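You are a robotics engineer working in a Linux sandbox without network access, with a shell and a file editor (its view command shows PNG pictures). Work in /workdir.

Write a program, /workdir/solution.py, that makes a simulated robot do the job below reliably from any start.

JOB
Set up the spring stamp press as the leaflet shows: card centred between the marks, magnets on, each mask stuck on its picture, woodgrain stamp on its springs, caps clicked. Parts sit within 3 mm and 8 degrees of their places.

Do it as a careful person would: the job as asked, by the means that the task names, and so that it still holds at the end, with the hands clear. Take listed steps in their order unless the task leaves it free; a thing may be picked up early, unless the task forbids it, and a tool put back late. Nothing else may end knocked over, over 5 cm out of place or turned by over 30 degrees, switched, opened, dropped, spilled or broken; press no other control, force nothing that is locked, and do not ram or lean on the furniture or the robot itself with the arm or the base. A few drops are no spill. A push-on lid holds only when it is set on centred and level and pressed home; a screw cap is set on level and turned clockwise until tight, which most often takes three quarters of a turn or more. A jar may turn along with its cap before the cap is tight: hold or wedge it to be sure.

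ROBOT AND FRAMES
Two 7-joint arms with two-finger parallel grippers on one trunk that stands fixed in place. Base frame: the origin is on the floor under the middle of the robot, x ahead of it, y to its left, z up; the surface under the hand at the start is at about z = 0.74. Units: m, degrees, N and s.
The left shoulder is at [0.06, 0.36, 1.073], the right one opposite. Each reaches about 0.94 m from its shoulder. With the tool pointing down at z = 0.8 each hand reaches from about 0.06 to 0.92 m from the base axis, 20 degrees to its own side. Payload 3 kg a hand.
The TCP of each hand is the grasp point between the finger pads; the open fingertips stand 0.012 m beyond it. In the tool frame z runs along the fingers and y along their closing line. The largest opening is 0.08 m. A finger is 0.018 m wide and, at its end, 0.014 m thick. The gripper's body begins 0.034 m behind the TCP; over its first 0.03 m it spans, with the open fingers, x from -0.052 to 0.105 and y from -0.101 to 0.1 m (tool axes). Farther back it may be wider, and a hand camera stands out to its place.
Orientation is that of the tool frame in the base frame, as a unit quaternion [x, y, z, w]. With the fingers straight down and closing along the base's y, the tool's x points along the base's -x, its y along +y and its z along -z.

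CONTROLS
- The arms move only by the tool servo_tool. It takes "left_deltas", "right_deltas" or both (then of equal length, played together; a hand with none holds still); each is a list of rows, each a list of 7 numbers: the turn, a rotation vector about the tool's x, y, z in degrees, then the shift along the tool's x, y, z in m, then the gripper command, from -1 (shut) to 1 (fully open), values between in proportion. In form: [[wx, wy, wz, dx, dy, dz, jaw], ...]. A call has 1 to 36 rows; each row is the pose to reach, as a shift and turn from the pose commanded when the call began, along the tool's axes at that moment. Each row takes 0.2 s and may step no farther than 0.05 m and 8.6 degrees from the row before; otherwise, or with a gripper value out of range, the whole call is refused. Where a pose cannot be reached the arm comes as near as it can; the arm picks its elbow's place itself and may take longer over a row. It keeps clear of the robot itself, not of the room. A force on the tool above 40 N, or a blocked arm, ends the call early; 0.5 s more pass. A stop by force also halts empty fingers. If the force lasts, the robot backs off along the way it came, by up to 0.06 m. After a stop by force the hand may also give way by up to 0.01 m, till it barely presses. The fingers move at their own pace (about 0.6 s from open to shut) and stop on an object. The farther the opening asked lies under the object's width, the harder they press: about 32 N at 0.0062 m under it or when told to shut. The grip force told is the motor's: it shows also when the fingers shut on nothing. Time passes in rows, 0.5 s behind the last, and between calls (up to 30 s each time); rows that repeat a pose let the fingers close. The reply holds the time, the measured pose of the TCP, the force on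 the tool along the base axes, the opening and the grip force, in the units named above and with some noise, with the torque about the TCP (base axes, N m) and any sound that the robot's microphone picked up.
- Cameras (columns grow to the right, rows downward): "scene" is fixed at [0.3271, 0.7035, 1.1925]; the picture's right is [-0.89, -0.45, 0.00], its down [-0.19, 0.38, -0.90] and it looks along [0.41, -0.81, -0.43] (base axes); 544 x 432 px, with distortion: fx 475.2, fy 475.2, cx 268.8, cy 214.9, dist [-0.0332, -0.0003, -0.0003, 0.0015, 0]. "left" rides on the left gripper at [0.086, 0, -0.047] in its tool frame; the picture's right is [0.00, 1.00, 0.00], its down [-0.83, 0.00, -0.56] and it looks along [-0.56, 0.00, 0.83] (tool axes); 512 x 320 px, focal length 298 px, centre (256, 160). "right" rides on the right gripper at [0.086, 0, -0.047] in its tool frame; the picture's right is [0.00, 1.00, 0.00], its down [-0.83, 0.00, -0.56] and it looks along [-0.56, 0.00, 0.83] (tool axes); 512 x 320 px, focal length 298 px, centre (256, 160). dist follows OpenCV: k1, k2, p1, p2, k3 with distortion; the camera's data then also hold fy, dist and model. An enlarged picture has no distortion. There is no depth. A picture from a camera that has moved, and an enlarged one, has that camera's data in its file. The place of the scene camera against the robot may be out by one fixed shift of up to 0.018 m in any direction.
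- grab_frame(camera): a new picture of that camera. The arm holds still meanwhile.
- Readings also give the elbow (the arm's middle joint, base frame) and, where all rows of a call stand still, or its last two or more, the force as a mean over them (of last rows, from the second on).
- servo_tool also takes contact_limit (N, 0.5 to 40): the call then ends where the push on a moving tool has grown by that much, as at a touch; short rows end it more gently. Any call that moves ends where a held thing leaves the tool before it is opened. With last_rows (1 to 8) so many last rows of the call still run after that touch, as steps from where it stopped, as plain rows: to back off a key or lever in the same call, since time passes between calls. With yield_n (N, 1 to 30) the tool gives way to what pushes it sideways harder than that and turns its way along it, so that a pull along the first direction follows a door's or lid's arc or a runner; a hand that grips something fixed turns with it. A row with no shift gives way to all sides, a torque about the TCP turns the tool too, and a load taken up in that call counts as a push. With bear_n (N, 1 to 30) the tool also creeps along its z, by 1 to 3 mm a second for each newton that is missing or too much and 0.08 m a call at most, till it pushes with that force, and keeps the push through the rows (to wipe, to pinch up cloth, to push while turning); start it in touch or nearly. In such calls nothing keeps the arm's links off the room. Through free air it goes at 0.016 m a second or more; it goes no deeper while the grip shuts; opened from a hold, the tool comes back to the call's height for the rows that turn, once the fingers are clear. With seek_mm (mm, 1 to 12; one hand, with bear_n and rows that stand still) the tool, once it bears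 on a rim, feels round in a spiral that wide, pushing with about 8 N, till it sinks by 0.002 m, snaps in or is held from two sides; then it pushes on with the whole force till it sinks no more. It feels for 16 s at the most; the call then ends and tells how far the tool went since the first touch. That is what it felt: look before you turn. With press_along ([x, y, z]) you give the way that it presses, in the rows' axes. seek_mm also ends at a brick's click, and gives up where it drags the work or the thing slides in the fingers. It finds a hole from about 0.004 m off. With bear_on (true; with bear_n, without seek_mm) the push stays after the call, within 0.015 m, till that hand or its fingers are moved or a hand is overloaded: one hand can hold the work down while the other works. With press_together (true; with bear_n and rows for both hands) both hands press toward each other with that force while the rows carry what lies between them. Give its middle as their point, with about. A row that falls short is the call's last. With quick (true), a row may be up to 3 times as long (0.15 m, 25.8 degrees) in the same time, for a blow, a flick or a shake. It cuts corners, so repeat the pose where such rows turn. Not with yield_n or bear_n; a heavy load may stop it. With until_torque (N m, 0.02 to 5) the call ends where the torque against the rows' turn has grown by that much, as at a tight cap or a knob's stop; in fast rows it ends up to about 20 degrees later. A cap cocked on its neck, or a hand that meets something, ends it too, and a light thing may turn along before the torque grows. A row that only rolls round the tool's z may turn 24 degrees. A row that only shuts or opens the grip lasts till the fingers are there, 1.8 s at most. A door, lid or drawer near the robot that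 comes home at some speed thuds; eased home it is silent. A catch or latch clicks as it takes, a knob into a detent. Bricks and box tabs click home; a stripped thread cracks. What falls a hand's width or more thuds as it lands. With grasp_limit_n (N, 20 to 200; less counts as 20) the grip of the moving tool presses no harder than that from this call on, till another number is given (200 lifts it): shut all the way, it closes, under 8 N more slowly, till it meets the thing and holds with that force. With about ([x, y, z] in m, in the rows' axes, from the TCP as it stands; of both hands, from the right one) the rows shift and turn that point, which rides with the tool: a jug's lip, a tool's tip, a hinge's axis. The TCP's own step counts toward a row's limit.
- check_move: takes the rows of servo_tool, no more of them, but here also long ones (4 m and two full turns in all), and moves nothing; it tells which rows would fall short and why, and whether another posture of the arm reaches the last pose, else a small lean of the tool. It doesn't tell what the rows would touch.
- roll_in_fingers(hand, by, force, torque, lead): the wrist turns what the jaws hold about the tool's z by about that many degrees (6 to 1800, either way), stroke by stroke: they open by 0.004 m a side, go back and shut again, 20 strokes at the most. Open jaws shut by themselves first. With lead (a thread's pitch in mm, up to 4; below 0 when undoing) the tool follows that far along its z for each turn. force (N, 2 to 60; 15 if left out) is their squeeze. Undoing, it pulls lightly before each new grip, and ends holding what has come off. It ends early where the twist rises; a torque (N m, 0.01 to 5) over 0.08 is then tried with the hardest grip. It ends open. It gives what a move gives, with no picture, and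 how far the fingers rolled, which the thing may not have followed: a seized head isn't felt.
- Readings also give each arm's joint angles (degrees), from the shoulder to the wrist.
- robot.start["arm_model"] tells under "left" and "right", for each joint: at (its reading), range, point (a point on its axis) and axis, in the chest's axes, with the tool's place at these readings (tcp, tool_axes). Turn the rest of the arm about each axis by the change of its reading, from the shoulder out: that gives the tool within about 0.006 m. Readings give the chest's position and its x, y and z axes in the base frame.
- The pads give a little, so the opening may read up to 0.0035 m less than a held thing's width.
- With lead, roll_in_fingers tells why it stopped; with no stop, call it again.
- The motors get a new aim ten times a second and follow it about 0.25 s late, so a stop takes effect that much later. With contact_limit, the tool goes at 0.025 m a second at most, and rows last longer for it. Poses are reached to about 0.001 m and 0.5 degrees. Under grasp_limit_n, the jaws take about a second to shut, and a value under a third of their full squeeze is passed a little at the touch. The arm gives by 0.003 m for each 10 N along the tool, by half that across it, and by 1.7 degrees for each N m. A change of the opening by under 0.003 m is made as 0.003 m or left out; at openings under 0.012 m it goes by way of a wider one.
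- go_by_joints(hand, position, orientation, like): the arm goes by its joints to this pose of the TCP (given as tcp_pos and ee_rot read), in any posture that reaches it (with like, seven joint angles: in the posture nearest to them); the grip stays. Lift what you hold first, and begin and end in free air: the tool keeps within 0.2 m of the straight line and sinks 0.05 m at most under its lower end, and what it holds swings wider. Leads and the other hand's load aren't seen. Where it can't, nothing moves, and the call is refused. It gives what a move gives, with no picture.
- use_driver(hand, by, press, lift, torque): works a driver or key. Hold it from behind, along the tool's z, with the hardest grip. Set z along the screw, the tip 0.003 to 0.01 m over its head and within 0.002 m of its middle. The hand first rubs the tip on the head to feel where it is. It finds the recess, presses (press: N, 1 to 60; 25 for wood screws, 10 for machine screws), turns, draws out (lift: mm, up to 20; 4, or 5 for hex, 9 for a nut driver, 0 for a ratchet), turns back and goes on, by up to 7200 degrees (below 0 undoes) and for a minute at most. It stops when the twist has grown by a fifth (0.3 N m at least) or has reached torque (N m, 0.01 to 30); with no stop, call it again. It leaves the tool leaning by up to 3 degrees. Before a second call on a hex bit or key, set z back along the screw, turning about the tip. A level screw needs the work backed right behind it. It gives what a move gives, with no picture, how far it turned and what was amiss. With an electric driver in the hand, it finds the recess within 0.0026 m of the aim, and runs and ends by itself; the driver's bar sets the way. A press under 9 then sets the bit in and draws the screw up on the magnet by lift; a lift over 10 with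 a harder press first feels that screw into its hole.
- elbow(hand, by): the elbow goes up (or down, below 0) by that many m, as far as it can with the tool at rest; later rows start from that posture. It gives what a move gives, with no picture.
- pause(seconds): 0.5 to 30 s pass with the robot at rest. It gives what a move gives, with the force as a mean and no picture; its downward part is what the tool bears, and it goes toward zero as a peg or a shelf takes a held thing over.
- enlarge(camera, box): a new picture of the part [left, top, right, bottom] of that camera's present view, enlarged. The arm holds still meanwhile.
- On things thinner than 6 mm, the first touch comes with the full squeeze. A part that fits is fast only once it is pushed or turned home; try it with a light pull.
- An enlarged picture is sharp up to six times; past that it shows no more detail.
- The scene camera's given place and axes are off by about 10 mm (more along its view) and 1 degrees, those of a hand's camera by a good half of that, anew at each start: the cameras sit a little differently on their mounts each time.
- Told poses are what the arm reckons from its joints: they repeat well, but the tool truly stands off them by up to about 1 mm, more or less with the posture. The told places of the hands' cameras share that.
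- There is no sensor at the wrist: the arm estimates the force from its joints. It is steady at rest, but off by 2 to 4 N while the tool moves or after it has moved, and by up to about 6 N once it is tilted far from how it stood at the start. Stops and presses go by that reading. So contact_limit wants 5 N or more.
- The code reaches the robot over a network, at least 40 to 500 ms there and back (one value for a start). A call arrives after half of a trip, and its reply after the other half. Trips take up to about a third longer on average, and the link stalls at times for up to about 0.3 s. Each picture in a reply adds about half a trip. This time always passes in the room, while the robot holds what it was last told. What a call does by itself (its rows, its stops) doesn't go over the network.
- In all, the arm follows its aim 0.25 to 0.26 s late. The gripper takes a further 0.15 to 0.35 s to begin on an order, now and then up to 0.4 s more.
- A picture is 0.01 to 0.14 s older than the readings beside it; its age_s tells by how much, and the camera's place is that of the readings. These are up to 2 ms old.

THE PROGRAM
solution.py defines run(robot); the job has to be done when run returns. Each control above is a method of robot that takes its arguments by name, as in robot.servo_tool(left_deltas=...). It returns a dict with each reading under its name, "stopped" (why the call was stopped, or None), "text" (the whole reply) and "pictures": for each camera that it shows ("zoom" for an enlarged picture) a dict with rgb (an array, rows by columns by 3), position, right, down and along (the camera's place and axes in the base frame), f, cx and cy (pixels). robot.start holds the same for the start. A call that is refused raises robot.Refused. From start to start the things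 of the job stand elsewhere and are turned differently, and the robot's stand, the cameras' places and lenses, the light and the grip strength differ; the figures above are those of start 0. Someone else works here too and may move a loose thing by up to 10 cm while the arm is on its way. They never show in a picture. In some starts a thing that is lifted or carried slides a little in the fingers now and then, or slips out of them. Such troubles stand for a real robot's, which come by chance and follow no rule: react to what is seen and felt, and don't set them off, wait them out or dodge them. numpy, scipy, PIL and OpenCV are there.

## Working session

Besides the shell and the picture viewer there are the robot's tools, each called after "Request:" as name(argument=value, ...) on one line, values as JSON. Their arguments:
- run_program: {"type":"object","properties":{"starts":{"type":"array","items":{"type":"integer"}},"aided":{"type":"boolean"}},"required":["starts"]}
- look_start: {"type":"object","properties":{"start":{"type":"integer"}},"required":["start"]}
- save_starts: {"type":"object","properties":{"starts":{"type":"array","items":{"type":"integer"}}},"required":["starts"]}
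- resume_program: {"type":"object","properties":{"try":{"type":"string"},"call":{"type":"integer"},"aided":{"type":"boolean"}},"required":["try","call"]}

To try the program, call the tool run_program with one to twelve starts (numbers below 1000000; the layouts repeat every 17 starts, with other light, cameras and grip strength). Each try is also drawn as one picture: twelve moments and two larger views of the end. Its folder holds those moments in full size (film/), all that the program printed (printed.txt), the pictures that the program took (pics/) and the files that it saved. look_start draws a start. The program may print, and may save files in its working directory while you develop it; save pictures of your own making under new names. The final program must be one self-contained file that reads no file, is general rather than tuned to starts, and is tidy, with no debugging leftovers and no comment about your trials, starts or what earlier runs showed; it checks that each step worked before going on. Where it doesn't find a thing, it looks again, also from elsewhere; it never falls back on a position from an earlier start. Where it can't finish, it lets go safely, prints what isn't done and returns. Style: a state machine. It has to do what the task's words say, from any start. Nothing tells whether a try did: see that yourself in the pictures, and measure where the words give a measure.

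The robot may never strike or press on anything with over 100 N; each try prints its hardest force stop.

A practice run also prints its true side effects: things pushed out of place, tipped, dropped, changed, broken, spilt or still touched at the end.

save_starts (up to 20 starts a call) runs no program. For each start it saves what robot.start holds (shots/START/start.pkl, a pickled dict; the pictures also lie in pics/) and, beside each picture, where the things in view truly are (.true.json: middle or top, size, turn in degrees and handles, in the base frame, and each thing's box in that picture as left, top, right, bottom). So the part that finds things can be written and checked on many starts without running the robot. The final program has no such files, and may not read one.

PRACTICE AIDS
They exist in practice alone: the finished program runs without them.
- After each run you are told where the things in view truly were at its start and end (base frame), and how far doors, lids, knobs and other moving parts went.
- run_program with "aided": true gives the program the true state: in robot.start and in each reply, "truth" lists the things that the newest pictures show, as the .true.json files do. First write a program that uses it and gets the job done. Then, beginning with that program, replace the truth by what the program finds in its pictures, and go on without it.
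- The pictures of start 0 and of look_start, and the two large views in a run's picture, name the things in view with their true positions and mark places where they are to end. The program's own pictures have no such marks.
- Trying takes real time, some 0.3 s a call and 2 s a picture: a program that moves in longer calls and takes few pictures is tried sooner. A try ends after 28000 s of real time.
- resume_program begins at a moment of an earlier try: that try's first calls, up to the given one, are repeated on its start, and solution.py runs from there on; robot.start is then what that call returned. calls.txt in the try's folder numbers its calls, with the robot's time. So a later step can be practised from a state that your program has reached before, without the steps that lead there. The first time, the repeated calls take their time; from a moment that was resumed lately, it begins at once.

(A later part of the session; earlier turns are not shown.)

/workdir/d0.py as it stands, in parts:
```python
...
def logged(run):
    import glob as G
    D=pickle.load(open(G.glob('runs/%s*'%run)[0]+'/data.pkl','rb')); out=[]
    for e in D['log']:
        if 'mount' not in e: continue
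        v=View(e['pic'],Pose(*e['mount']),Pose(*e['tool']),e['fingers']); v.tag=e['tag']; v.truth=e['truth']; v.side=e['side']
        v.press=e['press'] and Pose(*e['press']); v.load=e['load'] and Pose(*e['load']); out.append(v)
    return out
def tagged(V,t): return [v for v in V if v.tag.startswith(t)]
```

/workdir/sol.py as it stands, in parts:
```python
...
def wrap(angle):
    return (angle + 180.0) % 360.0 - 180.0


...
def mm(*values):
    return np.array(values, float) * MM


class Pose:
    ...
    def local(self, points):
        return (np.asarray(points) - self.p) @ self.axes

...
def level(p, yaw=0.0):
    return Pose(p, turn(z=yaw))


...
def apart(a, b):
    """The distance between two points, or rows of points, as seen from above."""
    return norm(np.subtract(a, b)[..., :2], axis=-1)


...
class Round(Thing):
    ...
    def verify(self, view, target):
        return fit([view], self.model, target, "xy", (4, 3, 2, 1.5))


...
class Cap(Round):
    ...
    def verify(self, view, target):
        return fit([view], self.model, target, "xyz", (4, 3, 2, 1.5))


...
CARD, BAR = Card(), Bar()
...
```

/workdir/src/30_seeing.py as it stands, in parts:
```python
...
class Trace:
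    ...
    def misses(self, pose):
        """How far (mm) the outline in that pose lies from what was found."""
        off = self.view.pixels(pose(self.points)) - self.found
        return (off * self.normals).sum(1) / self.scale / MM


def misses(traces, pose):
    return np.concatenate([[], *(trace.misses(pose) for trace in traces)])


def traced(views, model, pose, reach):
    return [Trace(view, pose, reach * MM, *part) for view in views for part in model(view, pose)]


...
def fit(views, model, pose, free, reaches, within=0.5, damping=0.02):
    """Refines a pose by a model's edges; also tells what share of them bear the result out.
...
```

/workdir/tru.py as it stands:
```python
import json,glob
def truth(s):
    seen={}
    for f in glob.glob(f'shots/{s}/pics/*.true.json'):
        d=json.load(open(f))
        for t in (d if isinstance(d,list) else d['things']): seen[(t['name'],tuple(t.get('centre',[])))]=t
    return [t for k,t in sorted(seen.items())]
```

```bash
cd /workdir && cat src/80_job.py; cat x/log.py x/dev.py x/g.py x/nomask.py x/drop.py; cat S build
```

```text
# ---------------------------------------------------------------- the state machine

class Job:
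    """Each state is a method that does its work and returns the next state, or None at the end."""

    ATTEMPTS = 6
    KIT = {"left": [CARD, *MASKS], "right": [MAGNET, SPRING, CAP, BAR]}

    def __init__(self, robot):
        self.robot, self.bench = robot, Bench()
        self.arms = {side: Arm(robot, side, self.bench) for side in self.KIT}
        self.steps, self.audited = leaflet(), False
        self.arm = self.seating = None
        self.card_step = self.steps[0]
        self.attempts = self.slides = self.rightings = self.pulled = 0
        self.state = self.calibrate

    @property
    def step(self):
        return self.steps[0]

    def run(self):
        while self.state:
            try:
                self.state = self.state()
            except (Trouble, self.robot.Refused) as trouble:
                print(f"{self.step.name}: {trouble}")
                self.state = self.recover

    # -- getting to know the table

    def spots(self, arm):
        """Points spread over the table, beginning on the arm's own side."""
        return [self.bench.spot(x, -y * arm.inward)
                for y in (0.22, 0.0, 0.42, -0.2) for x in (0, 0.14, -0.18)]

    def first_sight(self, arm):
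        for spot in sorted(self.spots(arm), key=lambda spot: apart(spot, self.bench.middle)):
            view = arm.look(spot, 0.38, tilts=(0, 10, 20))
            pose = view and find_bare_press(view, level(spot + UP * PLATEN_HEIGHT), 0.3,
                                            range(0, 360, 4))
            if pose:
                return view, pose
        raise Trouble("the press is nowhere to be seen")

    def sightings(self, arm):
        """The press as one hand's camera sees it from many sides."""
        found = [self.first_sight(arm)]
        press = level(found[0][1].p, found[0][1].yaw)
        facing = turn(z=arm.azimuth(press.p))
        for yaw, tilt, roll in ((-70, 0, 0), (0, 0, -25), (0, -20, 0), (0, 15, 0), (0, 0, 25),
                                (80, 0, 0)):
            axes = hand_axes(yaw * arm.inward, tilt, roll)
            pose, _ = arm.best([(arm.aimed(press.p, 0.25, facing @ turn(y=-lean) @ axes), lean)
                                for lean in range(0, 21, 5)], self.bench.obstacles(), 0, (0,))
            if pose:
                arm.travel(pose)
                view = arm.snap()
                found.append((view, find_bare_press(view, press, 0.15, (-2, 0, 2))))
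        return [(view, pose) for view, pose in found if pose]

    def survey(self, arm):
        """Looks over the arm's side of the table for the kit and for what stands in the way."""
        bench, axes, views = self.bench, hand_axes(0, 12), []
        eye = bench.press.p + (-0.2, -0.17 * arm.inward, 0.32) - axes @ arm.camera.p
        for shift in ((0, 0, 0), (0, -0.06 * arm.inward, 0), (-0.045, 0, 0)):
            arm.travel(Pose(eye + shift, axes))
            views.append(arm.snap())
        bench.clutter = np.r_[bench.clutter, standing_points(views, bench.table)]
        bench.put_press(bench.press)
        bench.note(views[0], self.KIT[arm.side])

    def feel_platen(self, arm):
        """The platen's height, felt with the tips of the shut fingers."""
        press = self.bench.press
        tool, _ = arm.best([(press * level(mm(x, y, 0)) * Grip(0, yaw, 0).pose, 0)
                            for x in (-35, 0, 35) for y in (0, -50) for yaw in range(0, 360, 45)],
                           self.bench.obstacles(), 0)
        if tool is None:
            return None
        arm.travel(tool.shifted(UP * 60 * MM))
        self.bench.confirm_press(arm.snap())
        arm.go(tool.shifted(UP * 12 * MM))
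        short = arm.feel(tool.shifted(-UP * 8 * MM))
        height = arm.pose.p[2] - FINGERTIP
        arm.rise(60 * MM)
        return height if 2 * MM < short < 14 * MM else None

    def calibrate(self):
        for arm in self.arms.values():
            arm.jaw = 0
            arm.go(arm.home)
        for side in ("right", "left"):
            if self.arms[side].platen is None:
                arm = self.take_up(side)
                sightings = self.sightings(arm)
                arm.mount, press, agreeing = calibrated(sightings)
                if agreeing < max(5, len(sightings) - 1):
                    arm.mount = Pose()
                    raise Trouble("the pictures of the press do not agree")
                self.bench.put_press(press)
                if side == "right":
                    self.bench.middle = press.p
                self.survey(arm)
                arm.mount, press, _ = calibrated(sightings, self.feel_platen(arm))
                arm.platen = press.p[2]
                self.bench.put_press(press)
        return self.draw_nearer

    def draw_nearer(self):
        """Where the far end of the press is at the end of the arms' reach, pulls it in a little."""
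        arm, bench = self.arm, self.bench
        beyond = max(apart(bench.press(mm(0, 100, 0)), self.arms["right"].shoulder),
                     apart(bench.press(mm(20, 50, 0)), self.arms["left"].shoulder)) - 0.82
        pull = min(1.2 * beyond, 42 * MM - self.pulled)
        points = bench.press.local(bench.obstacles())
        ahead = points[(abs(points[:, 0]) < 88 * MM) & (points[:, 1] < -119 * MM), 1]
        pull = min(pull, -128 * MM - ahead.max(initial=-1))
        tool, _ = arm.best([(bench.press * level(mm(0, -100, 0)) * Grip(12, yaw, 10).pose, 0)
                            for yaw in range(0, 360, 30)], bench.obstacles(), 26 * MM)
        if pull > 10 * MM and tool:
            self.pulled += pull
            arm.jaw = 26 * MM
            arm.travel(tool.shifted(UP * 55 * MM))
            if arm.ease(tool):
                arm.set_jaw(0, grasp_limit_n=20)
                arm.feel(tool.shifted(bench.press.axes @ (0, -pull, 0)), limit=20, step=3 * MM)
                bench.put_press(bench.press.shifted((arm.pose.p - tool.p) * (1, 1, 0)))
            arm.let_go(26 * MM)
            self.locate_press()
        return self.find

    def take_up(self, side):
        """Makes that arm the working one, with the other one out of its way."""
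        if self.arm and self.arm.side != side:
            self.arm.travel(self.arm.home)
        self.arm = self.arms[side]
        return self.arm

    def locate_press(self):
        """Looks at the press, which is loose, and gives the view in which it was found."""
        arm, bench = self.arm, self.bench
        last = level((*bench.press.p[:2], arm.platen), bench.press.yaw)
        for distance, yaw in ((0.24, 0), (0.3, 45), (0.38, 0), (0.38, -45)):
            view = arm.look(last.p, distance, yaws=(yaw, yaw + 30))
            for anew in (False, True) if view else ():
                guess = guess_press(view, last, 0.25, range(-40, 41, 4)) if anew else last
                pose, share = fit([view], covered_press_model, guess, "xyZ", (6, 3, 1.5))
                if share > 0.6:
                    bench.put_press(pose)
                    if apart(pose.p, last.p) < 20 * MM:
                        return view
                    last = pose
                    break
        raise Trouble("the press is not where it was")

    # -- one step of the leaflet

    def begin(self):
        self.attempts = self.slides = self.rightings = 0
        if self.step.thing is BAR and not self.audited:
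            return self.audit
        if self.step.side != self.arm.side:
            self.take_up(self.step.side)
            self.locate_press()
        return self.find

    def audit(self):
        """Looks all the parts on the press over once more, before the bar covers them."""
        self.audited, bench = True, self.bench
        for step in reversed(list(bench.seated)):
            error = step.inspect(self.arm)
            if error is None or not step.is_right(error, 1.3):
                del bench.seated[step]
                bench.expect(step.thing, step.target(bench))
                self.steps.insert(0, step)
        return self.begin

    def examine(self, guess):
        """Looks closely at what may be the step's thing, and tells whether it is."""
        arm, step, thing = self.arm, self.step, self.step.thing
        view = arm.zoom(guess(thing.middle), thing.span)
        pose, share = thing.settle(view, guess)
        if share > thing.sure and -8 * MM < pose(thing.middle)[2] - self.bench.table < 75 * MM:
            step.found, step.view = pose, view
            return True
        return False

    def find(self):
        """Looks for the step's thing where it was last seen, and then all over the table."""
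        arm, bench, thing = self.arm, self.bench, self.step.thing
        spots, tried = [pose.p for pose in bench.seen.get(thing, [])[:3]] + self.spots(arm), []
        yaw = (0, 45, -45)[self.attempts // 2 % 3]
        while spots and len(tried) < 20:
            tried.append(spots.pop(0))
            view = arm.look(tried[-1], 0.23 + thing.span / 3, yaws=(yaw, yaw - 30, yaw + 30, 60))
            if view is None:
                continue
            bench.note(view, self.KIT[arm.side])
            for guess in bench.seen[thing][:5]:
                if thing.is_shown(view, guess):
                    if self.examine(guess):
                        return self.stand_up if is_fallen(self.step.found) else self.pick
                elif apart(tried + spots[:3], guess.p).min() > 30 * MM:
                    spots.insert(0, guess.p)
        raise Trouble("it is nowhere to be seen")

    def stand_up(self):
        """Looks at a fallen part from its end, and brings it one move nearer to standing."""
        arm, found = self.arm, self.step.found
        self.rightings += 1
        if self.rightings > 8:
            raise Trouble("it will not stand up")
        along = arm.inward * (heading(found.axes[:, 2]) - arm.azimuth(found.p))
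        if arm.visit(found.p, 0.2, yaws=(along, along + 180), tilts=(5, 15)):
            self.examine(found)
        if not is_fallen(self.step.found):
            return self.pick
        move = Righting(self.step)
        move.pick(arm)
        move.seat(arm, move.carry(arm))
        return self.find

    def pick(self):
        self.step.pick(self.arm)
        return self.carry

    def carry(self):
        self.seating = self.step.carry(self.arm)
        return self.seat

    def seat(self):
        self.step.seat(self.arm, self.seating)
        return self.check_card

    def check_card(self):
        """Sees where the press and the card are now, and whether the card needs centring."""
        bench, laying = self.bench, self.step is self.card_step
        card, share = CARD.verify(self.locate_press(), self.card_step.target(bench))
        if share > 0.55 and apart(card.p, bench.press.p) < 35 * MM:
            bench.card = bench.press.inverse() * card
        elif laying:
            bench.card = None
        if self.arm.load:
            return self.carry
        error, slack = self.card_step.inspect(self.arm), 1 if laying else 1.6
        if error and self.slides < 5 and all(step.thing is not BAR for step in bench.seated):
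            if norm(error.p) > slack * 1.2 * MM or abs(error.yaw) > slack * 0.9:
                return self.centre
        return self.check

    def centre(self):
        self.slides += 1
        self.bench.seen[CARD] = []
        self.card_step.centre(self.arm)
        return self.check_card

    def check(self):
        step, bench = self.step, self.bench
        error = step.inspect(self.arm)
        if error is None:
            if step.grip or step is self.card_step:
                bench.expect(step.thing, step.target(bench))
            return self.retry(self.find)
        if not step.is_right(error):
            return self.retry(self.pick)
        if step is not self.card_step:
            bench.seated[step] = bench.press.inverse() * step.target(bench)
        bench.forget(step.target(bench).p)
        self.steps.pop(0)
        return self.begin if self.steps else self.finish

    # -- when something has gone wrong

    def retry(self, state):
        self.attempts += 1
        return state if self.attempts < self.ATTEMPTS else self.finish

    def recover(self):
        self.attempts += 1
        if self.attempts >= self.ATTEMPTS:
            return self.finish
        if self.arms["left"].platen is None:
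            return self.calibrate
        self.arm.refresh()
        self.arm.rise(30 * MM)
        if not self.arm.is_loaded():
            self.arm.load = None
        elif self.attempts % 2 == 0 and self.step.source:
            self.step.put_back(self.arm)
        return self.check_card

    def finish(self):
        with contextlib.suppress(Trouble, self.robot.Refused):
            if self.arm.is_loaded():
                self.step.put_back(self.arm)
        for arm in self.arms.values():
            with contextlib.suppress(Trouble, self.robot.Refused):
                arm.travel(arm.home)
        if self.steps:
            print("Not done:", ", ".join(step.name for step in self.steps))
        return None


def run(robot):
    Job(robot).run()
import os
SAVE=True
def _tap(cls,name,fn):
    old=getattr(cls,name)
    def new(s,*a,**k):
        r=old(s,*a,**k); fn(s,r,*a); return r
    new.__name__=name; setattr(cls,name,new)
TN={'magnet':'knob magnet','spring':'coil','cap':'post cap','card':'card panel','stamp bar':'stamp bar'}
def tru(robot,thing,near):
    T=[t for t in robot.last if TN.get(thing.name,thing.name) in t['name']]
    if not T: return '?'
    t=min(T,key=lambda t:norm(np.array(t['centre'])-near.p)); c=near(mm(0,0,{'magnet':10,'spring':16,'cap':9,'card':-.5,'stamp bar':15.5}.get(thing.name,8)))
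    return 'err(%.1f %.1f %.1f y%.1f t%.0f/%.0f)'%(*(c-t['centre'])*1e3,0 if isinstance(thing,Round) else wrap(near.yaw-t['yaw']),near.tilt,t.get('tilt',0))
def final(robot):
    T=lambda n:[level(t['centre'],t['yaw']) for t in robot.T(n)]
    if not T('stamp press') or not T('card panel'): return ''
    P,C=T('stamp press')[0],T('card panel')[0]; e=P.inverse()*C; o='card %.1f/%.0f'%(apart(e.p,(0,0,0))*1e3,e.yaw)
    for m in MASKS:
        for q in T(m.name): e=C.inverse()*q; o+=' %.1f/%.0f'%(apart(e.p,m.place)*1e3,e.yaw) if apart(e.p,m.place)<.1 else ''
    return o+' mag '+' '.join('%.1f'%(1e3*min(apart(C.local(q.p),mm(42*k,-55*k,0)) for k in (1,-1))) for q in T('magnet'))
def run(robot):
    robot=Rec(robot); out=open('log.txt','w'); os.makedirs('st',exist_ok=True)
    THINGS={t.name:t for t in (CARD,BAR,MAGNET,SPRING,CAP,*MASKS)}
    class P(pickle.Pickler):
        def persistent_id(s,o):
            if o is robot: return ('robot',)
            if isinstance(o,type) and globals().get(o.__name__) is o: return ('class',o.__name__)
            if isinstance(o,(Card,Bar,Round,Mask)): return ('thing',o.name)
    class U(pickle.Unpickler):
        def persistent_load(s,i): return robot if i[0]=='robot' else globals()[i[1]] if i[0]=='class' else THINGS[i[1]]
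    RES=globals().get('RESUME')
    if RES:
        import glob; d,robot.start,robot.n,name=U(open(glob.glob('/workdir/runs/%s*/st/%d_*'%RES)[0],'rb')).load()
        J=Job(robot); J.__dict__.update(d)
        fresh={s.name:s for s in leaflet()}
        for s in J.steps: s.__dict__.update({k:v for k,v in fresh[s.name].__dict__.items() if k not in s.__dict__ or k=='grips'})
        for side,a in J.arms.items(): a.__dict__.update({k:v for k,v in Arm(robot,side,J.bench).__dict__.items() if k not in a.__dict__})
        J.bench.__dict__.update({k:v for k,v in Bench().__dict__.items() if k not in J.bench.__dict__})
    else: J=Job(robot); name='calibrate'
    def save(n):
        if n in('stand_up','begin','find','centre','pick','carry','seat','check_card'):
            with open('st/%d_%s'%(robot.n,n),'wb') as f: P(f).dump(({k:v for k,v in J.__dict__.items() if k!='state'},robot.start,robot.n,n))
    def say(*a): print('%4.0f #%d'%(max(x.reading['clock'] for x in J.arms.values()),robot.n),*a,file=out,flush=True)
    def wrapstate(n):
        old=getattr(Job,n)
        def new(s):
            robot.tag=n+':'+(s.steps[0].name if s.steps else ''); st=s.steps[0] if s.steps else None
            if SAVE: save(n)
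            try: r=old(s)
            except Exception as e: say('!!',robot.tag,repr(e)[:200]); raise
            if n=='stand_up': say('STAND',fmt(st.found),st.found.axes[:,2].round(2),robot.now(TN[st.thing.name])[:150],'->',r.__name__)
            if n=='audit': say('AUDIT',[x.name for x in s.steps[:-3]])
            if n=='find': say(robot.tag,fmt(st.found),tru(robot,st.thing,st.found))
            if n=='pick': say('  pick',fmt(st.found),tru(robot,st.thing,st.found),'op',s.arm.read('opening'),'hand yaw %.0f tilt %.0f'%(wrap(s.arm.split(s.arm.pose)[1]),np.degrees(np.arcsin(s.arm.pose.axes[2,0]))*-1),'layover' if getattr(st,'layover',None) else '')
            if n=='carry' and st.grip: say('  held',fmt(st.grip.pose*s.arm.load[1]),tru(robot,st.thing,s.arm.pose*s.arm.load[1]),'op',s.arm.read('opening'),CONF[0])
            if n=='carry' and not st.grip: say('  held',CONF[0])
            if n=='check_card': CONF[1]='card %s press %s'%(fmt(s.bench.card),fmt(s.bench.press))
            if n=='check_card' and r.__name__!='check': say('  '+CONF[1],'->',r.__name__)
            if n=='check': e=CONF[2]; say('  check',fmt(e),e and tru(robot,st.thing,st.target(s.bench)*e),CONF[1],'->',r.__name__)
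            if n in('calibrate','draw_nearer'): say(n,fmt(s.bench.press),robot.now('stamp press'),[round(a.platen*1e3,1) for a in s.arms.values()])
            return r
        new.__name__=n; setattr(Job,n,new)
    for n in 'stand_up audit calibrate draw_nearer begin find pick carry seat check_card check centre recover finish'.split(): wrapstate(n)
    def felt(a,r,goal,*k):
        if robot.tag.startswith('seat') or r>.0015: say('    feel short %.1f'%(r*1e3),a.reading.get('heard',''),a.read('ft_force'))
    _tap(Arm,'feel',felt)
    def played(a,r,*k):
        if r and 'changed by as much' not in r: say('    STOP',r[:200])
        elif a.reading.get('heard') and not robot.tag.endswith('cap'): say('    HEARD',a.reading['heard'])
    _tap(Arm,'play',played)
    oldc=Bench.confirm_press
    def conf(b,v):
        p=b.press; q,sh=fit([v],b.press_model,p,"xyZ",(4,2,1.5),.7,damping=1); CONF[0]='conf %s %.2f'%(fmt(p.inverse()*q),sh)
        if sh<.6: say('    '+CONF[0])
        oldc(b,v)
    Bench.confirm_press=conf; CONF=['','',None]
    for c in (Step,CardStep): _tap(c,'inspect',lambda s,r,*a:CONF.__setitem__(2,r))
    oldview=Arm.view
    def view(a,p):
        v=oldview(a,p)
        if robot.log and robot.log[-1]['pic'] is p: robot.log[-1].update(mount=(a.mount.p,a.mount.axes),tool=(a.pose.p,a.pose.axes),fingers=v.fingers,press=J.bench.press and (J.bench.press.p,J.bench.press.axes),load=a.load and (a.load[1].p,a.load[1].axes))
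        return v
    Arm.view=view
    J.state=getattr(J,name)
    try: globals().get('experiment',lambda J,r,s:J.run())(J,robot,say)
    except TooSlow: say('GUARD')
    except Exception:
        import traceback; say('CRASH',traceback.format_exc()[-900:])
    finally:
        say('END real %.0f'%(time.time()-T0),[s.name for s in J.steps],final(robot)); pickle.dump(dict(log=robot.log,clutter=J.bench.clutter),open('data.pkl','wb'))
import pickle,time
T0=time.time(); GUARD=900
class TooSlow(BaseException): pass
np.set_printoptions(precision=4,suppress=True,linewidth=200)
def fmt(p): return 'None' if p is None else '(%.1f %.1f %.1f | %.1f t%.1f)'%(*(p.p*1e3),p.yaw,p.tilt)
class Rec:
    def __init__(s,robot): s.r=robot; s.start=robot.start; s.Refused=robot.Refused; s.log=[]; s.tag=''; s.truth={}; s.last=[]; s.n=0; s.clock=robot.start['clock']; s.note(robot.start)
    def note(s,r):
        if r.get('truth'): s.last=r['truth']
        for name in {t['name'] for t in r.get('truth') or []}:
            new=[t for t in r['truth'] if t['name']==name]
            if len(new)>=len(s.truth.get(name,[])): s.truth[name]=new
    def T(s,n): return [t for k,v in s.truth.items() if n in k for t in v]
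    def now(s,n): return ' '.join('(%.1f %.1f %.1f y%.1f t%.0f)'%(*np.array(t['centre'])*1e3,t['yaw'],t.get('tilt',0)) for t in s.last if n in t['name'])
    def __getattr__(s,n):
        def f(**k):
            if time.time()-T0>GUARD: raise TooSlow()
            s.n+=1; t=time.time(); r=getattr(s.r,n)(**k); s.note(r); s.real=time.time()-t; s.took=r.get('clock',s.clock)-s.clock; s.clock=r.get('clock',s.clock); s.reply=r
            with open('times.txt','a') as o: o.write('%d %s %s %.1f +%.1f real %.1f\n'%(s.n,s.tag,n,s.clock,s.took,s.real))
            for p in (r.get('pictures') or {}).values(): s.log.append(dict(tag=s.tag,side=k.get('camera'),pic=p,truth=r.get('truth')))
            return r
        return f
def rep(a,t):
    r=a.reading; print(t,r['clock'],np.array(a.read('tcp_pos'))*1e3,'F',a.read('ft_force'),'op',a.read('opening'),a.read('grip_force'),(r['stopped'] or '')[:70],r.get('heard',''))
GUARD=1500
_leaflet=leaflet
def leaflet(): return [s for s in _leaflet() if not isinstance(s,MaskStep)]
GUARD=1300
# forced drops, once for each kind in DROPS
DROPS=globals().get('DROPS',['magnet','spring','cap']); _carry=Step.carry
def _dropping(s,arm):
    if s.thing.name in DROPS and not getattr(s,'layover',None):
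        DROPS.remove(s.thing.name); rng=np.random.default_rng(); b=arm.bench; k=rng.uniform(.15,.8)
        p=arm.pose.p*(1-k)+s.target(b).p*k; p[2]=b.table+rng.uniform(.085,.11)
        arm.travel(Pose(p,hand_axes(arm.azimuth(p)+rng.uniform(-30,30),rng.choice([20,28]) if isinstance(s.thing,Round) else 5)))
        d=turn(z=rng.uniform(0,360))@mm(12,0,0); arm.load=None; arm.play([arm.pose.shifted(d*i) for i in range(1,5)],[0,.05,.05,.05])
        open('log.txt','a').write(''); raise Trouble('DROP at %s'%p.round(3))
    return _carry(s,arm)
Step.carry=_dropping
#!/bin/sh
cd /workdir; ./L $1 | grep -E "^==|!!|STOP|CRASH|Error|File|GUARD|HEARD|-> pick|-> find|STAND|AUDIT \[.\w|END|DROP|SLOW" | grep -v "check None None" | sed 's/ (the readings.*//; s/; the commanded.*//; s/ card (.*) ->/ ->/; s/Trouble//; s/stopped in //' | grep -v "!!.*was stopped" | cut -c1-${2:-150}
#!/bin/sh
cd /workdir; python3 - "$@" <<'P'
import glob,sys
t='\n\n'.join(open(f).read().rstrip('\n')+'\n' for f in sorted(glob.glob('src/*.py')))
open('sol.py','w').write(t)
for f in sys.argv[1:]: t+='\n\n'+open(f).read()
open('solution.py','w').write(t); compile(t,'solution.py','exec')
P
```

```bash
cd /workdir && nproc && cat d0.py ed.py L rt.py && grep -h -E "check .*->|END|^ *[0-9]+ #[0-9]+ +card \(" runs/041_start8/log.txt | cut -c1-190 | head -20; grep -h -B6 -A2 "left the tool" runs/039_start9/log.txt runs/041_start8/log.txt | cut -c1-220
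```

```text
2
from sol import *
import sol,pickle,time,json,glob
from PIL import Image
from dev import load
from tru import truth
np.set_printoptions(precision=4,suppress=True,linewidth=200)
def show(view,model=None,pose=None,k=2,reach=2):
    im=cv2.resize((view.rgb*255).astype(np.uint8),None,fx=k,fy=k,interpolation=cv2.INTER_CUBIC)
    for m,p in ([(model,pose)] if callable(model) else model or []):
        if p is None: continue
        for part in m(view,p):
            t=Trace(view,p,reach*MM,*part)
            for e in view.pixels(p(part[0])):
                e=np.clip((e+.5)*k-.5,-5000,5000); cv2.line(im,tuple(np.round(e[0]*16).astype(int)),tuple(np.round(e[1]*16).astype(int)),(255,0,255),1,cv2.LINE_AA,4)
            for q in t.found: cv2.circle(im,tuple(np.round(((q+.5)*k-.5)*16).astype(int)),16,(0,255,0),-1,cv2.LINE_AA,4)
    return im
def montage(ims,cols,out='v/a.png'):
    ims=[(np.dstack([i]*3) if i.ndim==2 else i) for i in ims]; ims=[(np.clip(i,0,1)*255).astype(np.uint8) if i.dtype!=np.uint8 else i for i in ims]
    h=max(i.shape[0] for i in ims); w=max(i.shape[1] for i in ims); M=np.zeros((h*((len(ims)+cols-1)//cols),w*cols,3),np.uint8)
    for n,i in enumerate(ims): M[h*(n//cols):h*(n//cols)+i.shape[0],w*(n%cols):w*(n%cols)+i.shape[1]]=i
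    Image.fromarray(M).save(out)
def fmt(p): return 'None' if p is None else '(%.1f %.1f %.1f | %.1f t%.1f)'%(*(p.p*1e3),p.yaw,p.tilt)
def data(run):
    D=pickle.load(open(run+'/data.pkl','rb'))
    for h in ('left','right'):
        D[h]={k:Pose(*v) for k,v in D[h].items()}
    return D
def views(D,tag,side=None):
    return [View(e['pic'],D[e['side']]['mount']) for e in D['log'] if e['tag'].startswith(tag) and side in (None,e['side'])]
def runs(): return sorted(set(f[:-9] for f in glob.glob('runs/009*/data.pkl')+glob.glob('runs/010*/data.pkl')),key=lambda r:int(r.split('start')[1]))
def logged(run):
    import glob as G
    D=pickle.load(open(G.glob('runs/%s*'%run)[0]+'/data.pkl','rb')); out=[]
    for e in D['log']:
        if 'mount' not in e: continue
        v=View(e['pic'],Pose(*e['mount']),Pose(*e['tool']),e['fingers']); v.tag=e['tag']; v.truth=e['truth']; v.side=e['side']
        v.press=e['press'] and Pose(*e['press']); v.load=e['load'] and Pose(*e['load']); out.append(v)
    return out
def tagged(V,t): return [v for v in V if v.tag.startswith(t)]
def edit(f,*pairs):
    t=open(f).read()
    for a,b in zip(pairs[::2],pairs[1::2]):
        assert t.count(a)==1,(t.count(a),a)
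        t=t.replace(a,b)
    open(f,'w').write(t)
def between(f,a,b,new):
    t=open(f).read(); assert t.count(a)==1,(t.count(a),a)
    i=t.index(a); j=t.index(b,i) if b else len(t)
    open(f,'w').write(t[:i]+new+t[j:])
#!/bin/sh
# logs of the last run (or of run $1)
cd /workdir; n=${1:-$(ls -d runs/* | tail -1 | cut -c6-8)}; for d in runs/${n}_*; do echo "== $d"; cat $d/log.txt; done | sed 's/ t0\.0//g; s/np.float64//g; s/ t0\/0//g; s/ y0\.0//g'
import sys,glob,os
for d in glob.glob('runs/%s*'%sys.argv[1]):
    T={int(l.split()[0]):float(l.split()[1]) for l in open(d+'/calls.txt') if l.split()[0].isdigit()}
    S=sorted((int(os.path.basename(f).split('_')[0]),os.path.getmtime(f),os.path.basename(f)) for f in glob.glob(d+'/st/*'))
    for a,b in zip(S,S[1:]):
        if b[0] in T and a[0] in T and b[0]>a[0]: print('%s %.0f+%.1fs real %.0f x%.1f'%(a[2],T[a[0]],T[b[0]]-T[a[0]],b[1]-a[1],(b[1]-a[1])/(T[b[0]]-T[a[0]]+1e-9)),end=' | ')
 152 #83   card (1.4 7.7 1.0 | 4.6 t0.0) press (715.7 25.5 755.7 | -91.2 t0.0) -> centre
 166 #93   card (1.0 -0.1 1.0 | 1.0 t0.0) press (715.8 25.6 755.7 | -91.2 t0.0) -> centre
 180 #103   check (-0.9 0.0 0.0 | 0.1 t0.0) err(0.1 0.2 0.2 y-0.1 t0/0) card (-0.9 0.0 1.0 | 0.1 t0.0) press (716.0 25.3 755.7 | -91.2 t0.0) -> begin
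 218 #128   check None None card (0.2 0.1 1.0 | 0.1 t0.0) press (715.1 25.6 755.5 | -91.2 t0.0) -> find
 255 #152   check (0.2 -0.6 0.0 | -0.0 t0.0) err(-0.8 -0.1 -0.5 y0.0 t0/0) card (-0.2 0.6 1.0 | 0.1 t0.0) press (714.9 25.3 755.5 | -91.2 t0.0) -> begin
 288 #176   check (-0.7 -1.5 0.0 | -0.0 t0.0) err(-1.2 0.4 -0.5 y0.0 t0/0) card (0.2 0.1 1.0 | 0.1 t0.0) press (715.1 25.5 755.5 | -91.2 t0.0) -> begin
 315 #195   check None None card (-0.3 0.6 1.0 | 0.2 t0.0) press (715.0 24.9 755.5 | -91.2 t0.0) -> find
 339 #212   check None None card (0.2 0.1 1.0 | 0.1 t0.0) press (715.0 25.5 755.5 | -91.1 t0.0) -> find
 379 #236   check (0.5 0.4 0.0 | -0.0 t0.0) err(-0.6 0.8 -0.5 y0.0 t0/0) card (-0.2 0.6 1.0 | 0.1 t0.0) press (715.0 25.3 755.5 | -91.2 t0.0) -> begin
 425 #268   check None None card (0.2 0.0 1.0 | 0.1 t0.0) press (715.0 25.5 755.5 | -91.2 t0.0) -> find
 473 #297   check (-1.3 1.7 0.0 | 0.0 t0.0) err(0.1 0.9 -0.5 y0.0 t0/0) card (-0.3 0.6 1.0 | 0.1 t0.0) press (714.3 24.8 755.5 | -91.1 t0.0) -> pick
 507 #320   check (-0.5 0.0 0.0 | 0.0 t0.0) err(0.5 0.8 -0.5 y0.0 t0/0) card (0.2 0.0 1.0 | 0.1 t0.0) press (714.4 25.5 755.5 | -91.0 t0.0) -> begin
 566 #363   card (-0.9 0.0 1.0 | 0.1 t0.0) press (714.2 25.6 755.5 | -91.2 t0.0) -> carry
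 586 #376   check (0.2 -0.4 0.0 | -0.0 t0.0) err(0.1 -0.0 -0.5 y0.0 t0/0) card (-0.2 0.6 1.0 | 0.2 t0.0) press (714.5 25.2 755.5 | -91.2 t0.0) -> begin
 624 #401   check (0.7 -0.7 -3.8 | -0.3 t3.5) err(-1.5 -0.2 4.5 y0.5 t3/5) card (-1.0 0.4 1.0 | 0.2 t0.0) press (714.1 25.5 755.5 | -91.2 t0.0) -> pick
 660 #425   check (1.1 -0.5 -4.5 | 0.2 t3.9) err(-1.3 -0.4 3.8 y-0.1 t4/5) card (-0.9 0.5 1.0 | 0.2 t0.0) press (713.4 25.6 755.5 | -91.3 t0.0) -> pick
 694 #447   check (0.6 -0.4 -1.3 | -0.6 t1.6) err(-0.1 0.9 7.0 y-1.0 t2/6) card (-0.8 0.6 1.0 | 0.2 t0.0) press (712.7 25.5 755.5 | -91.3 t0.0) -> begin
 728 #470   check None None card (-0.8 0.5 1.0 | 0.2 t0.0) press (713.0 25.4 755.5 | -91.3 t0.0) -> find
 776 #499   check (1.1 -0.7 1.6 | -0.0 t0.0) err(-1.0 -0.0 1.1 y0.0 t0/0) card (-0.8 0.6 1.0 | 0.2 t0.0) press (712.8 25.4 755.5 | -91.4 t0.0) -> begin
 993 #643   check None None card (-0.9 0.6 1.0 | 0.2 t0.0) press (712.7 25.2 755.5 | -91.4 t0.0) -> find
 403 #257     conf (-0.6 -0.0 0.0 | 0.1 t0.0) 0.60
 403 #257   held (-0.1 -0.5 -0.2 | -0.2 t0.3) err(0.0 0.2 0.1 y-0.7 t0/0) op 0.0288 conf (-0.6 -0.0 0.0 | 0.1 t0.0) 0.60
 409 #259     feel short 0.8  [0.9, -1.4, 1.1]
 421 #267   check (-1.2 0.9 -0.5 | -0.1 t0.2) err(0.8 0.7 -1.8 y-0.1 t0/0) card (-0.6 0.6 1.0 | 0.0 t0.0) press (675.9 -113.5 754.9 | -87.9 t0.0) -> begin
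 424 #270 find:far cap (647.8 -441.0 744.1 | 0.0 t0.0) err(0.8 1.0 -3.9 y0.0 t0/0)
 434 #276   pick (647.1 -440.9 746.3 | 0.0 t0.0) err(1.1 0.1 -31.7 y0.0 t0/0) op 0.0172 hand yaw -15 tilt 5 
 438 #277     STOP stopped in row 13 (right hand): the held thing left the tool; the commanded pose is now the measured one
 438 #277 !! carry:far cap Trouble('the right arm was stopped: stopped in row 13 (right hand): the held thing left the tool; the commanded pose is now the measured one')
 444 #283   check None None card (-0.7 0.5 1.0 | -0.0 t0.0) press (675.8 -113.1 754.9 | -87.9 t0.0) -> find
 448 #289 find:far cap (644.6 -369.7 746.5 | 0.0 t0.0) err(0.6 1.3 -1.5 y0.0 t0/0)
--
 158 #87     feel short 5.9  [-0.6, -0.2, -1.1]
 166 #93   card (1.0 -0.1 1.0 | 1.0 t0.0) press (715.8 25.6 755.7 | -91.2 t0.0) -> centre
 172 #97     feel short 5.9  [0.6, -1.3, -1.7]
 180 #103   check (-0.9 0.0 0.0 | 0.1 t0.0) err(0.1 0.2 0.2 y-0.1 t0/0) card (-0.9 0.0 1.0 | 0.1 t0.0) press (716.0 25.3 755.7 | -91.2 t0.0) -> begin
 194 #111 find:far magnet (708.2 -296.7 744.9 | 0.0 t0.0) err(0.2 0.3 -3.1 y0.0 t0/0)
 204 #117   pick (707.6 -296.8 746.5 | 0.0 t0.0) err(-0.4 0.2 -31.5 y0.0 t0/0) op 0.0122 hand yaw 0 tilt 20 
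 205 #118     STOP stopped in row 3 (right hand): the held thing left the tool; the commanded pose is now the measured one
 205 #118 !! carry:far magnet Trouble('the right arm was stopped: stopped in row 3 (right hand): the held thing left the tool; the commanded pose is now the measured one')
 218 #128   check None None card (0.2 0.1 1.0 | 0.1 t0.0) press (715.1 25.6 755.5 | -91.2 t0.0) -> find
 225 #133 find:far magnet (730.1 -345.7 746.2 | 0.0 t0.0) err(0.1 0.3 -1.8 y0.0 t0/0)
```

```bash
cd /workdir && ./build && cat > t30.py <<'E'
from d0 import *
def T(v,n): return [level(t['centre'],t['yaw']) for t in v.truth or [] if n in t['name']]
for run in ['041_start2','041_start3','041_start5','041_start8','039_start0','039_start9']:
    try: V=tagged(logged(run),'check_card')
    except Exception as e: print(run,e); continue
    R={}
    for v in V:
        if not T(v,'stamp press') or not T(v,'card panel') or 'bar' in v.tag or 'cap' in v.tag: continue
        P,C=T(v,'stamp press')[0],T(v,'card panel')[0]
        if apart(P.p,C.p)>.004: continue
        p,sh=fit([v],covered_press_model,v.press,"xyZ",(6,3,1.5))
        c,s2=CARD.verify(v,p*level(mm(0,0,1)))
        tr=traced([v],CARD.model,c,2)[0]; m=tr.misses(c)
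        sides=[np.median(m[k]) if k.any() else np.nan for k in (tr.points[:,0]>.053,tr.points[:,0]<-.053,tr.points[:,1]>.069,tr.points[:,1]<-.069)]
        R.setdefault(v.side,[]).append([*(P.local(p.p)[:2]*1e3),wrap(p.yaw-P.yaw),*(C.local(c.p)[:2]*1e3),wrap(c.yaw-C.yaw),*sides,tr.scale/1e3])
    for s,r in R.items(): print(run,s,len(r),'press',np.median(r,0)[:3].round(1),'card',np.median(r,0)[3:6].round(1),'sides',np.median(r,0)[6:].round(2))
E
python3 t30.py
```

```text
041_start2 left 1 press [ 1.  -0.1  0.3] card [ 0.7 -0.7 -0.2] sides [-0.84 -0.12 -0.82 -0.09  1.24]
041_start2 right 27 press [ 1.  -0.6  0.2] card [ 1.3 -0.9 -0.2] sides [-0.16 -0.63 -0.59 -0.14  1.  ]
041_start3 left 7 press [ 0.1 -0.1  0.3] card [-0.1 -0.5 -0.5] sides [-0.1  -0.08 -0.08 -0.04  1.24]
041_start3 right 25 press [-0.4 -0.2  0.2] card [-0.2 -0.7 -0.7] sides [-0.17 -0.54 -0.37 -0.17  1.24]
041_start5 left 1 press [ 0.4  0.3 -0.5] card [0.6 0.1 0.4] sides [-0.59 -0.18 -0.48 -0.14  1.25]
041_start5 right 8 press [ 0.6  0.8 -0.4] card [1.2 0.5 0.4] sides [-0.16 -0.65 -0.55 -0.19  0.99]
041_start8 left 2 press [-0.4 -0.1 -0.2] card [-0.4 -0.1 -0.2] sides [-0.93 -0.12 -0.84 -0.1   1.24]
041_start8 right 29 press [-0.2 -0.9 -0.2] card [ 0.4 -0.8 -0. ] sides [-0.13 -0.6  -0.63 -0.13  1.  ]
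039_start0 left 1 press [ 0.2 -1.3 -0.2] card [-0.2 -1.3  0.2] sides [-0.36 -0.22 -0.36 -0.16  1.25]
039_start0 right 20 press [ 0.1 -1.4  0.1] card [ 0.3 -1.  -0. ] sides [-0.19 -0.34 -0.27 -0.17  0.99]
039_start9 left 2 press [ 1.2 -0.9 -0.3] card [ 0.5 -1.2 -0. ] sides [-0.37 -0.15 -0.32 -0.13  1.24]
039_start9 right 17 press [-0.8 -0.1  0.1] card [-0.4  0.1  0.1] sides [-0.18 -0.33 -0.29 -0.18  1.  ]
```

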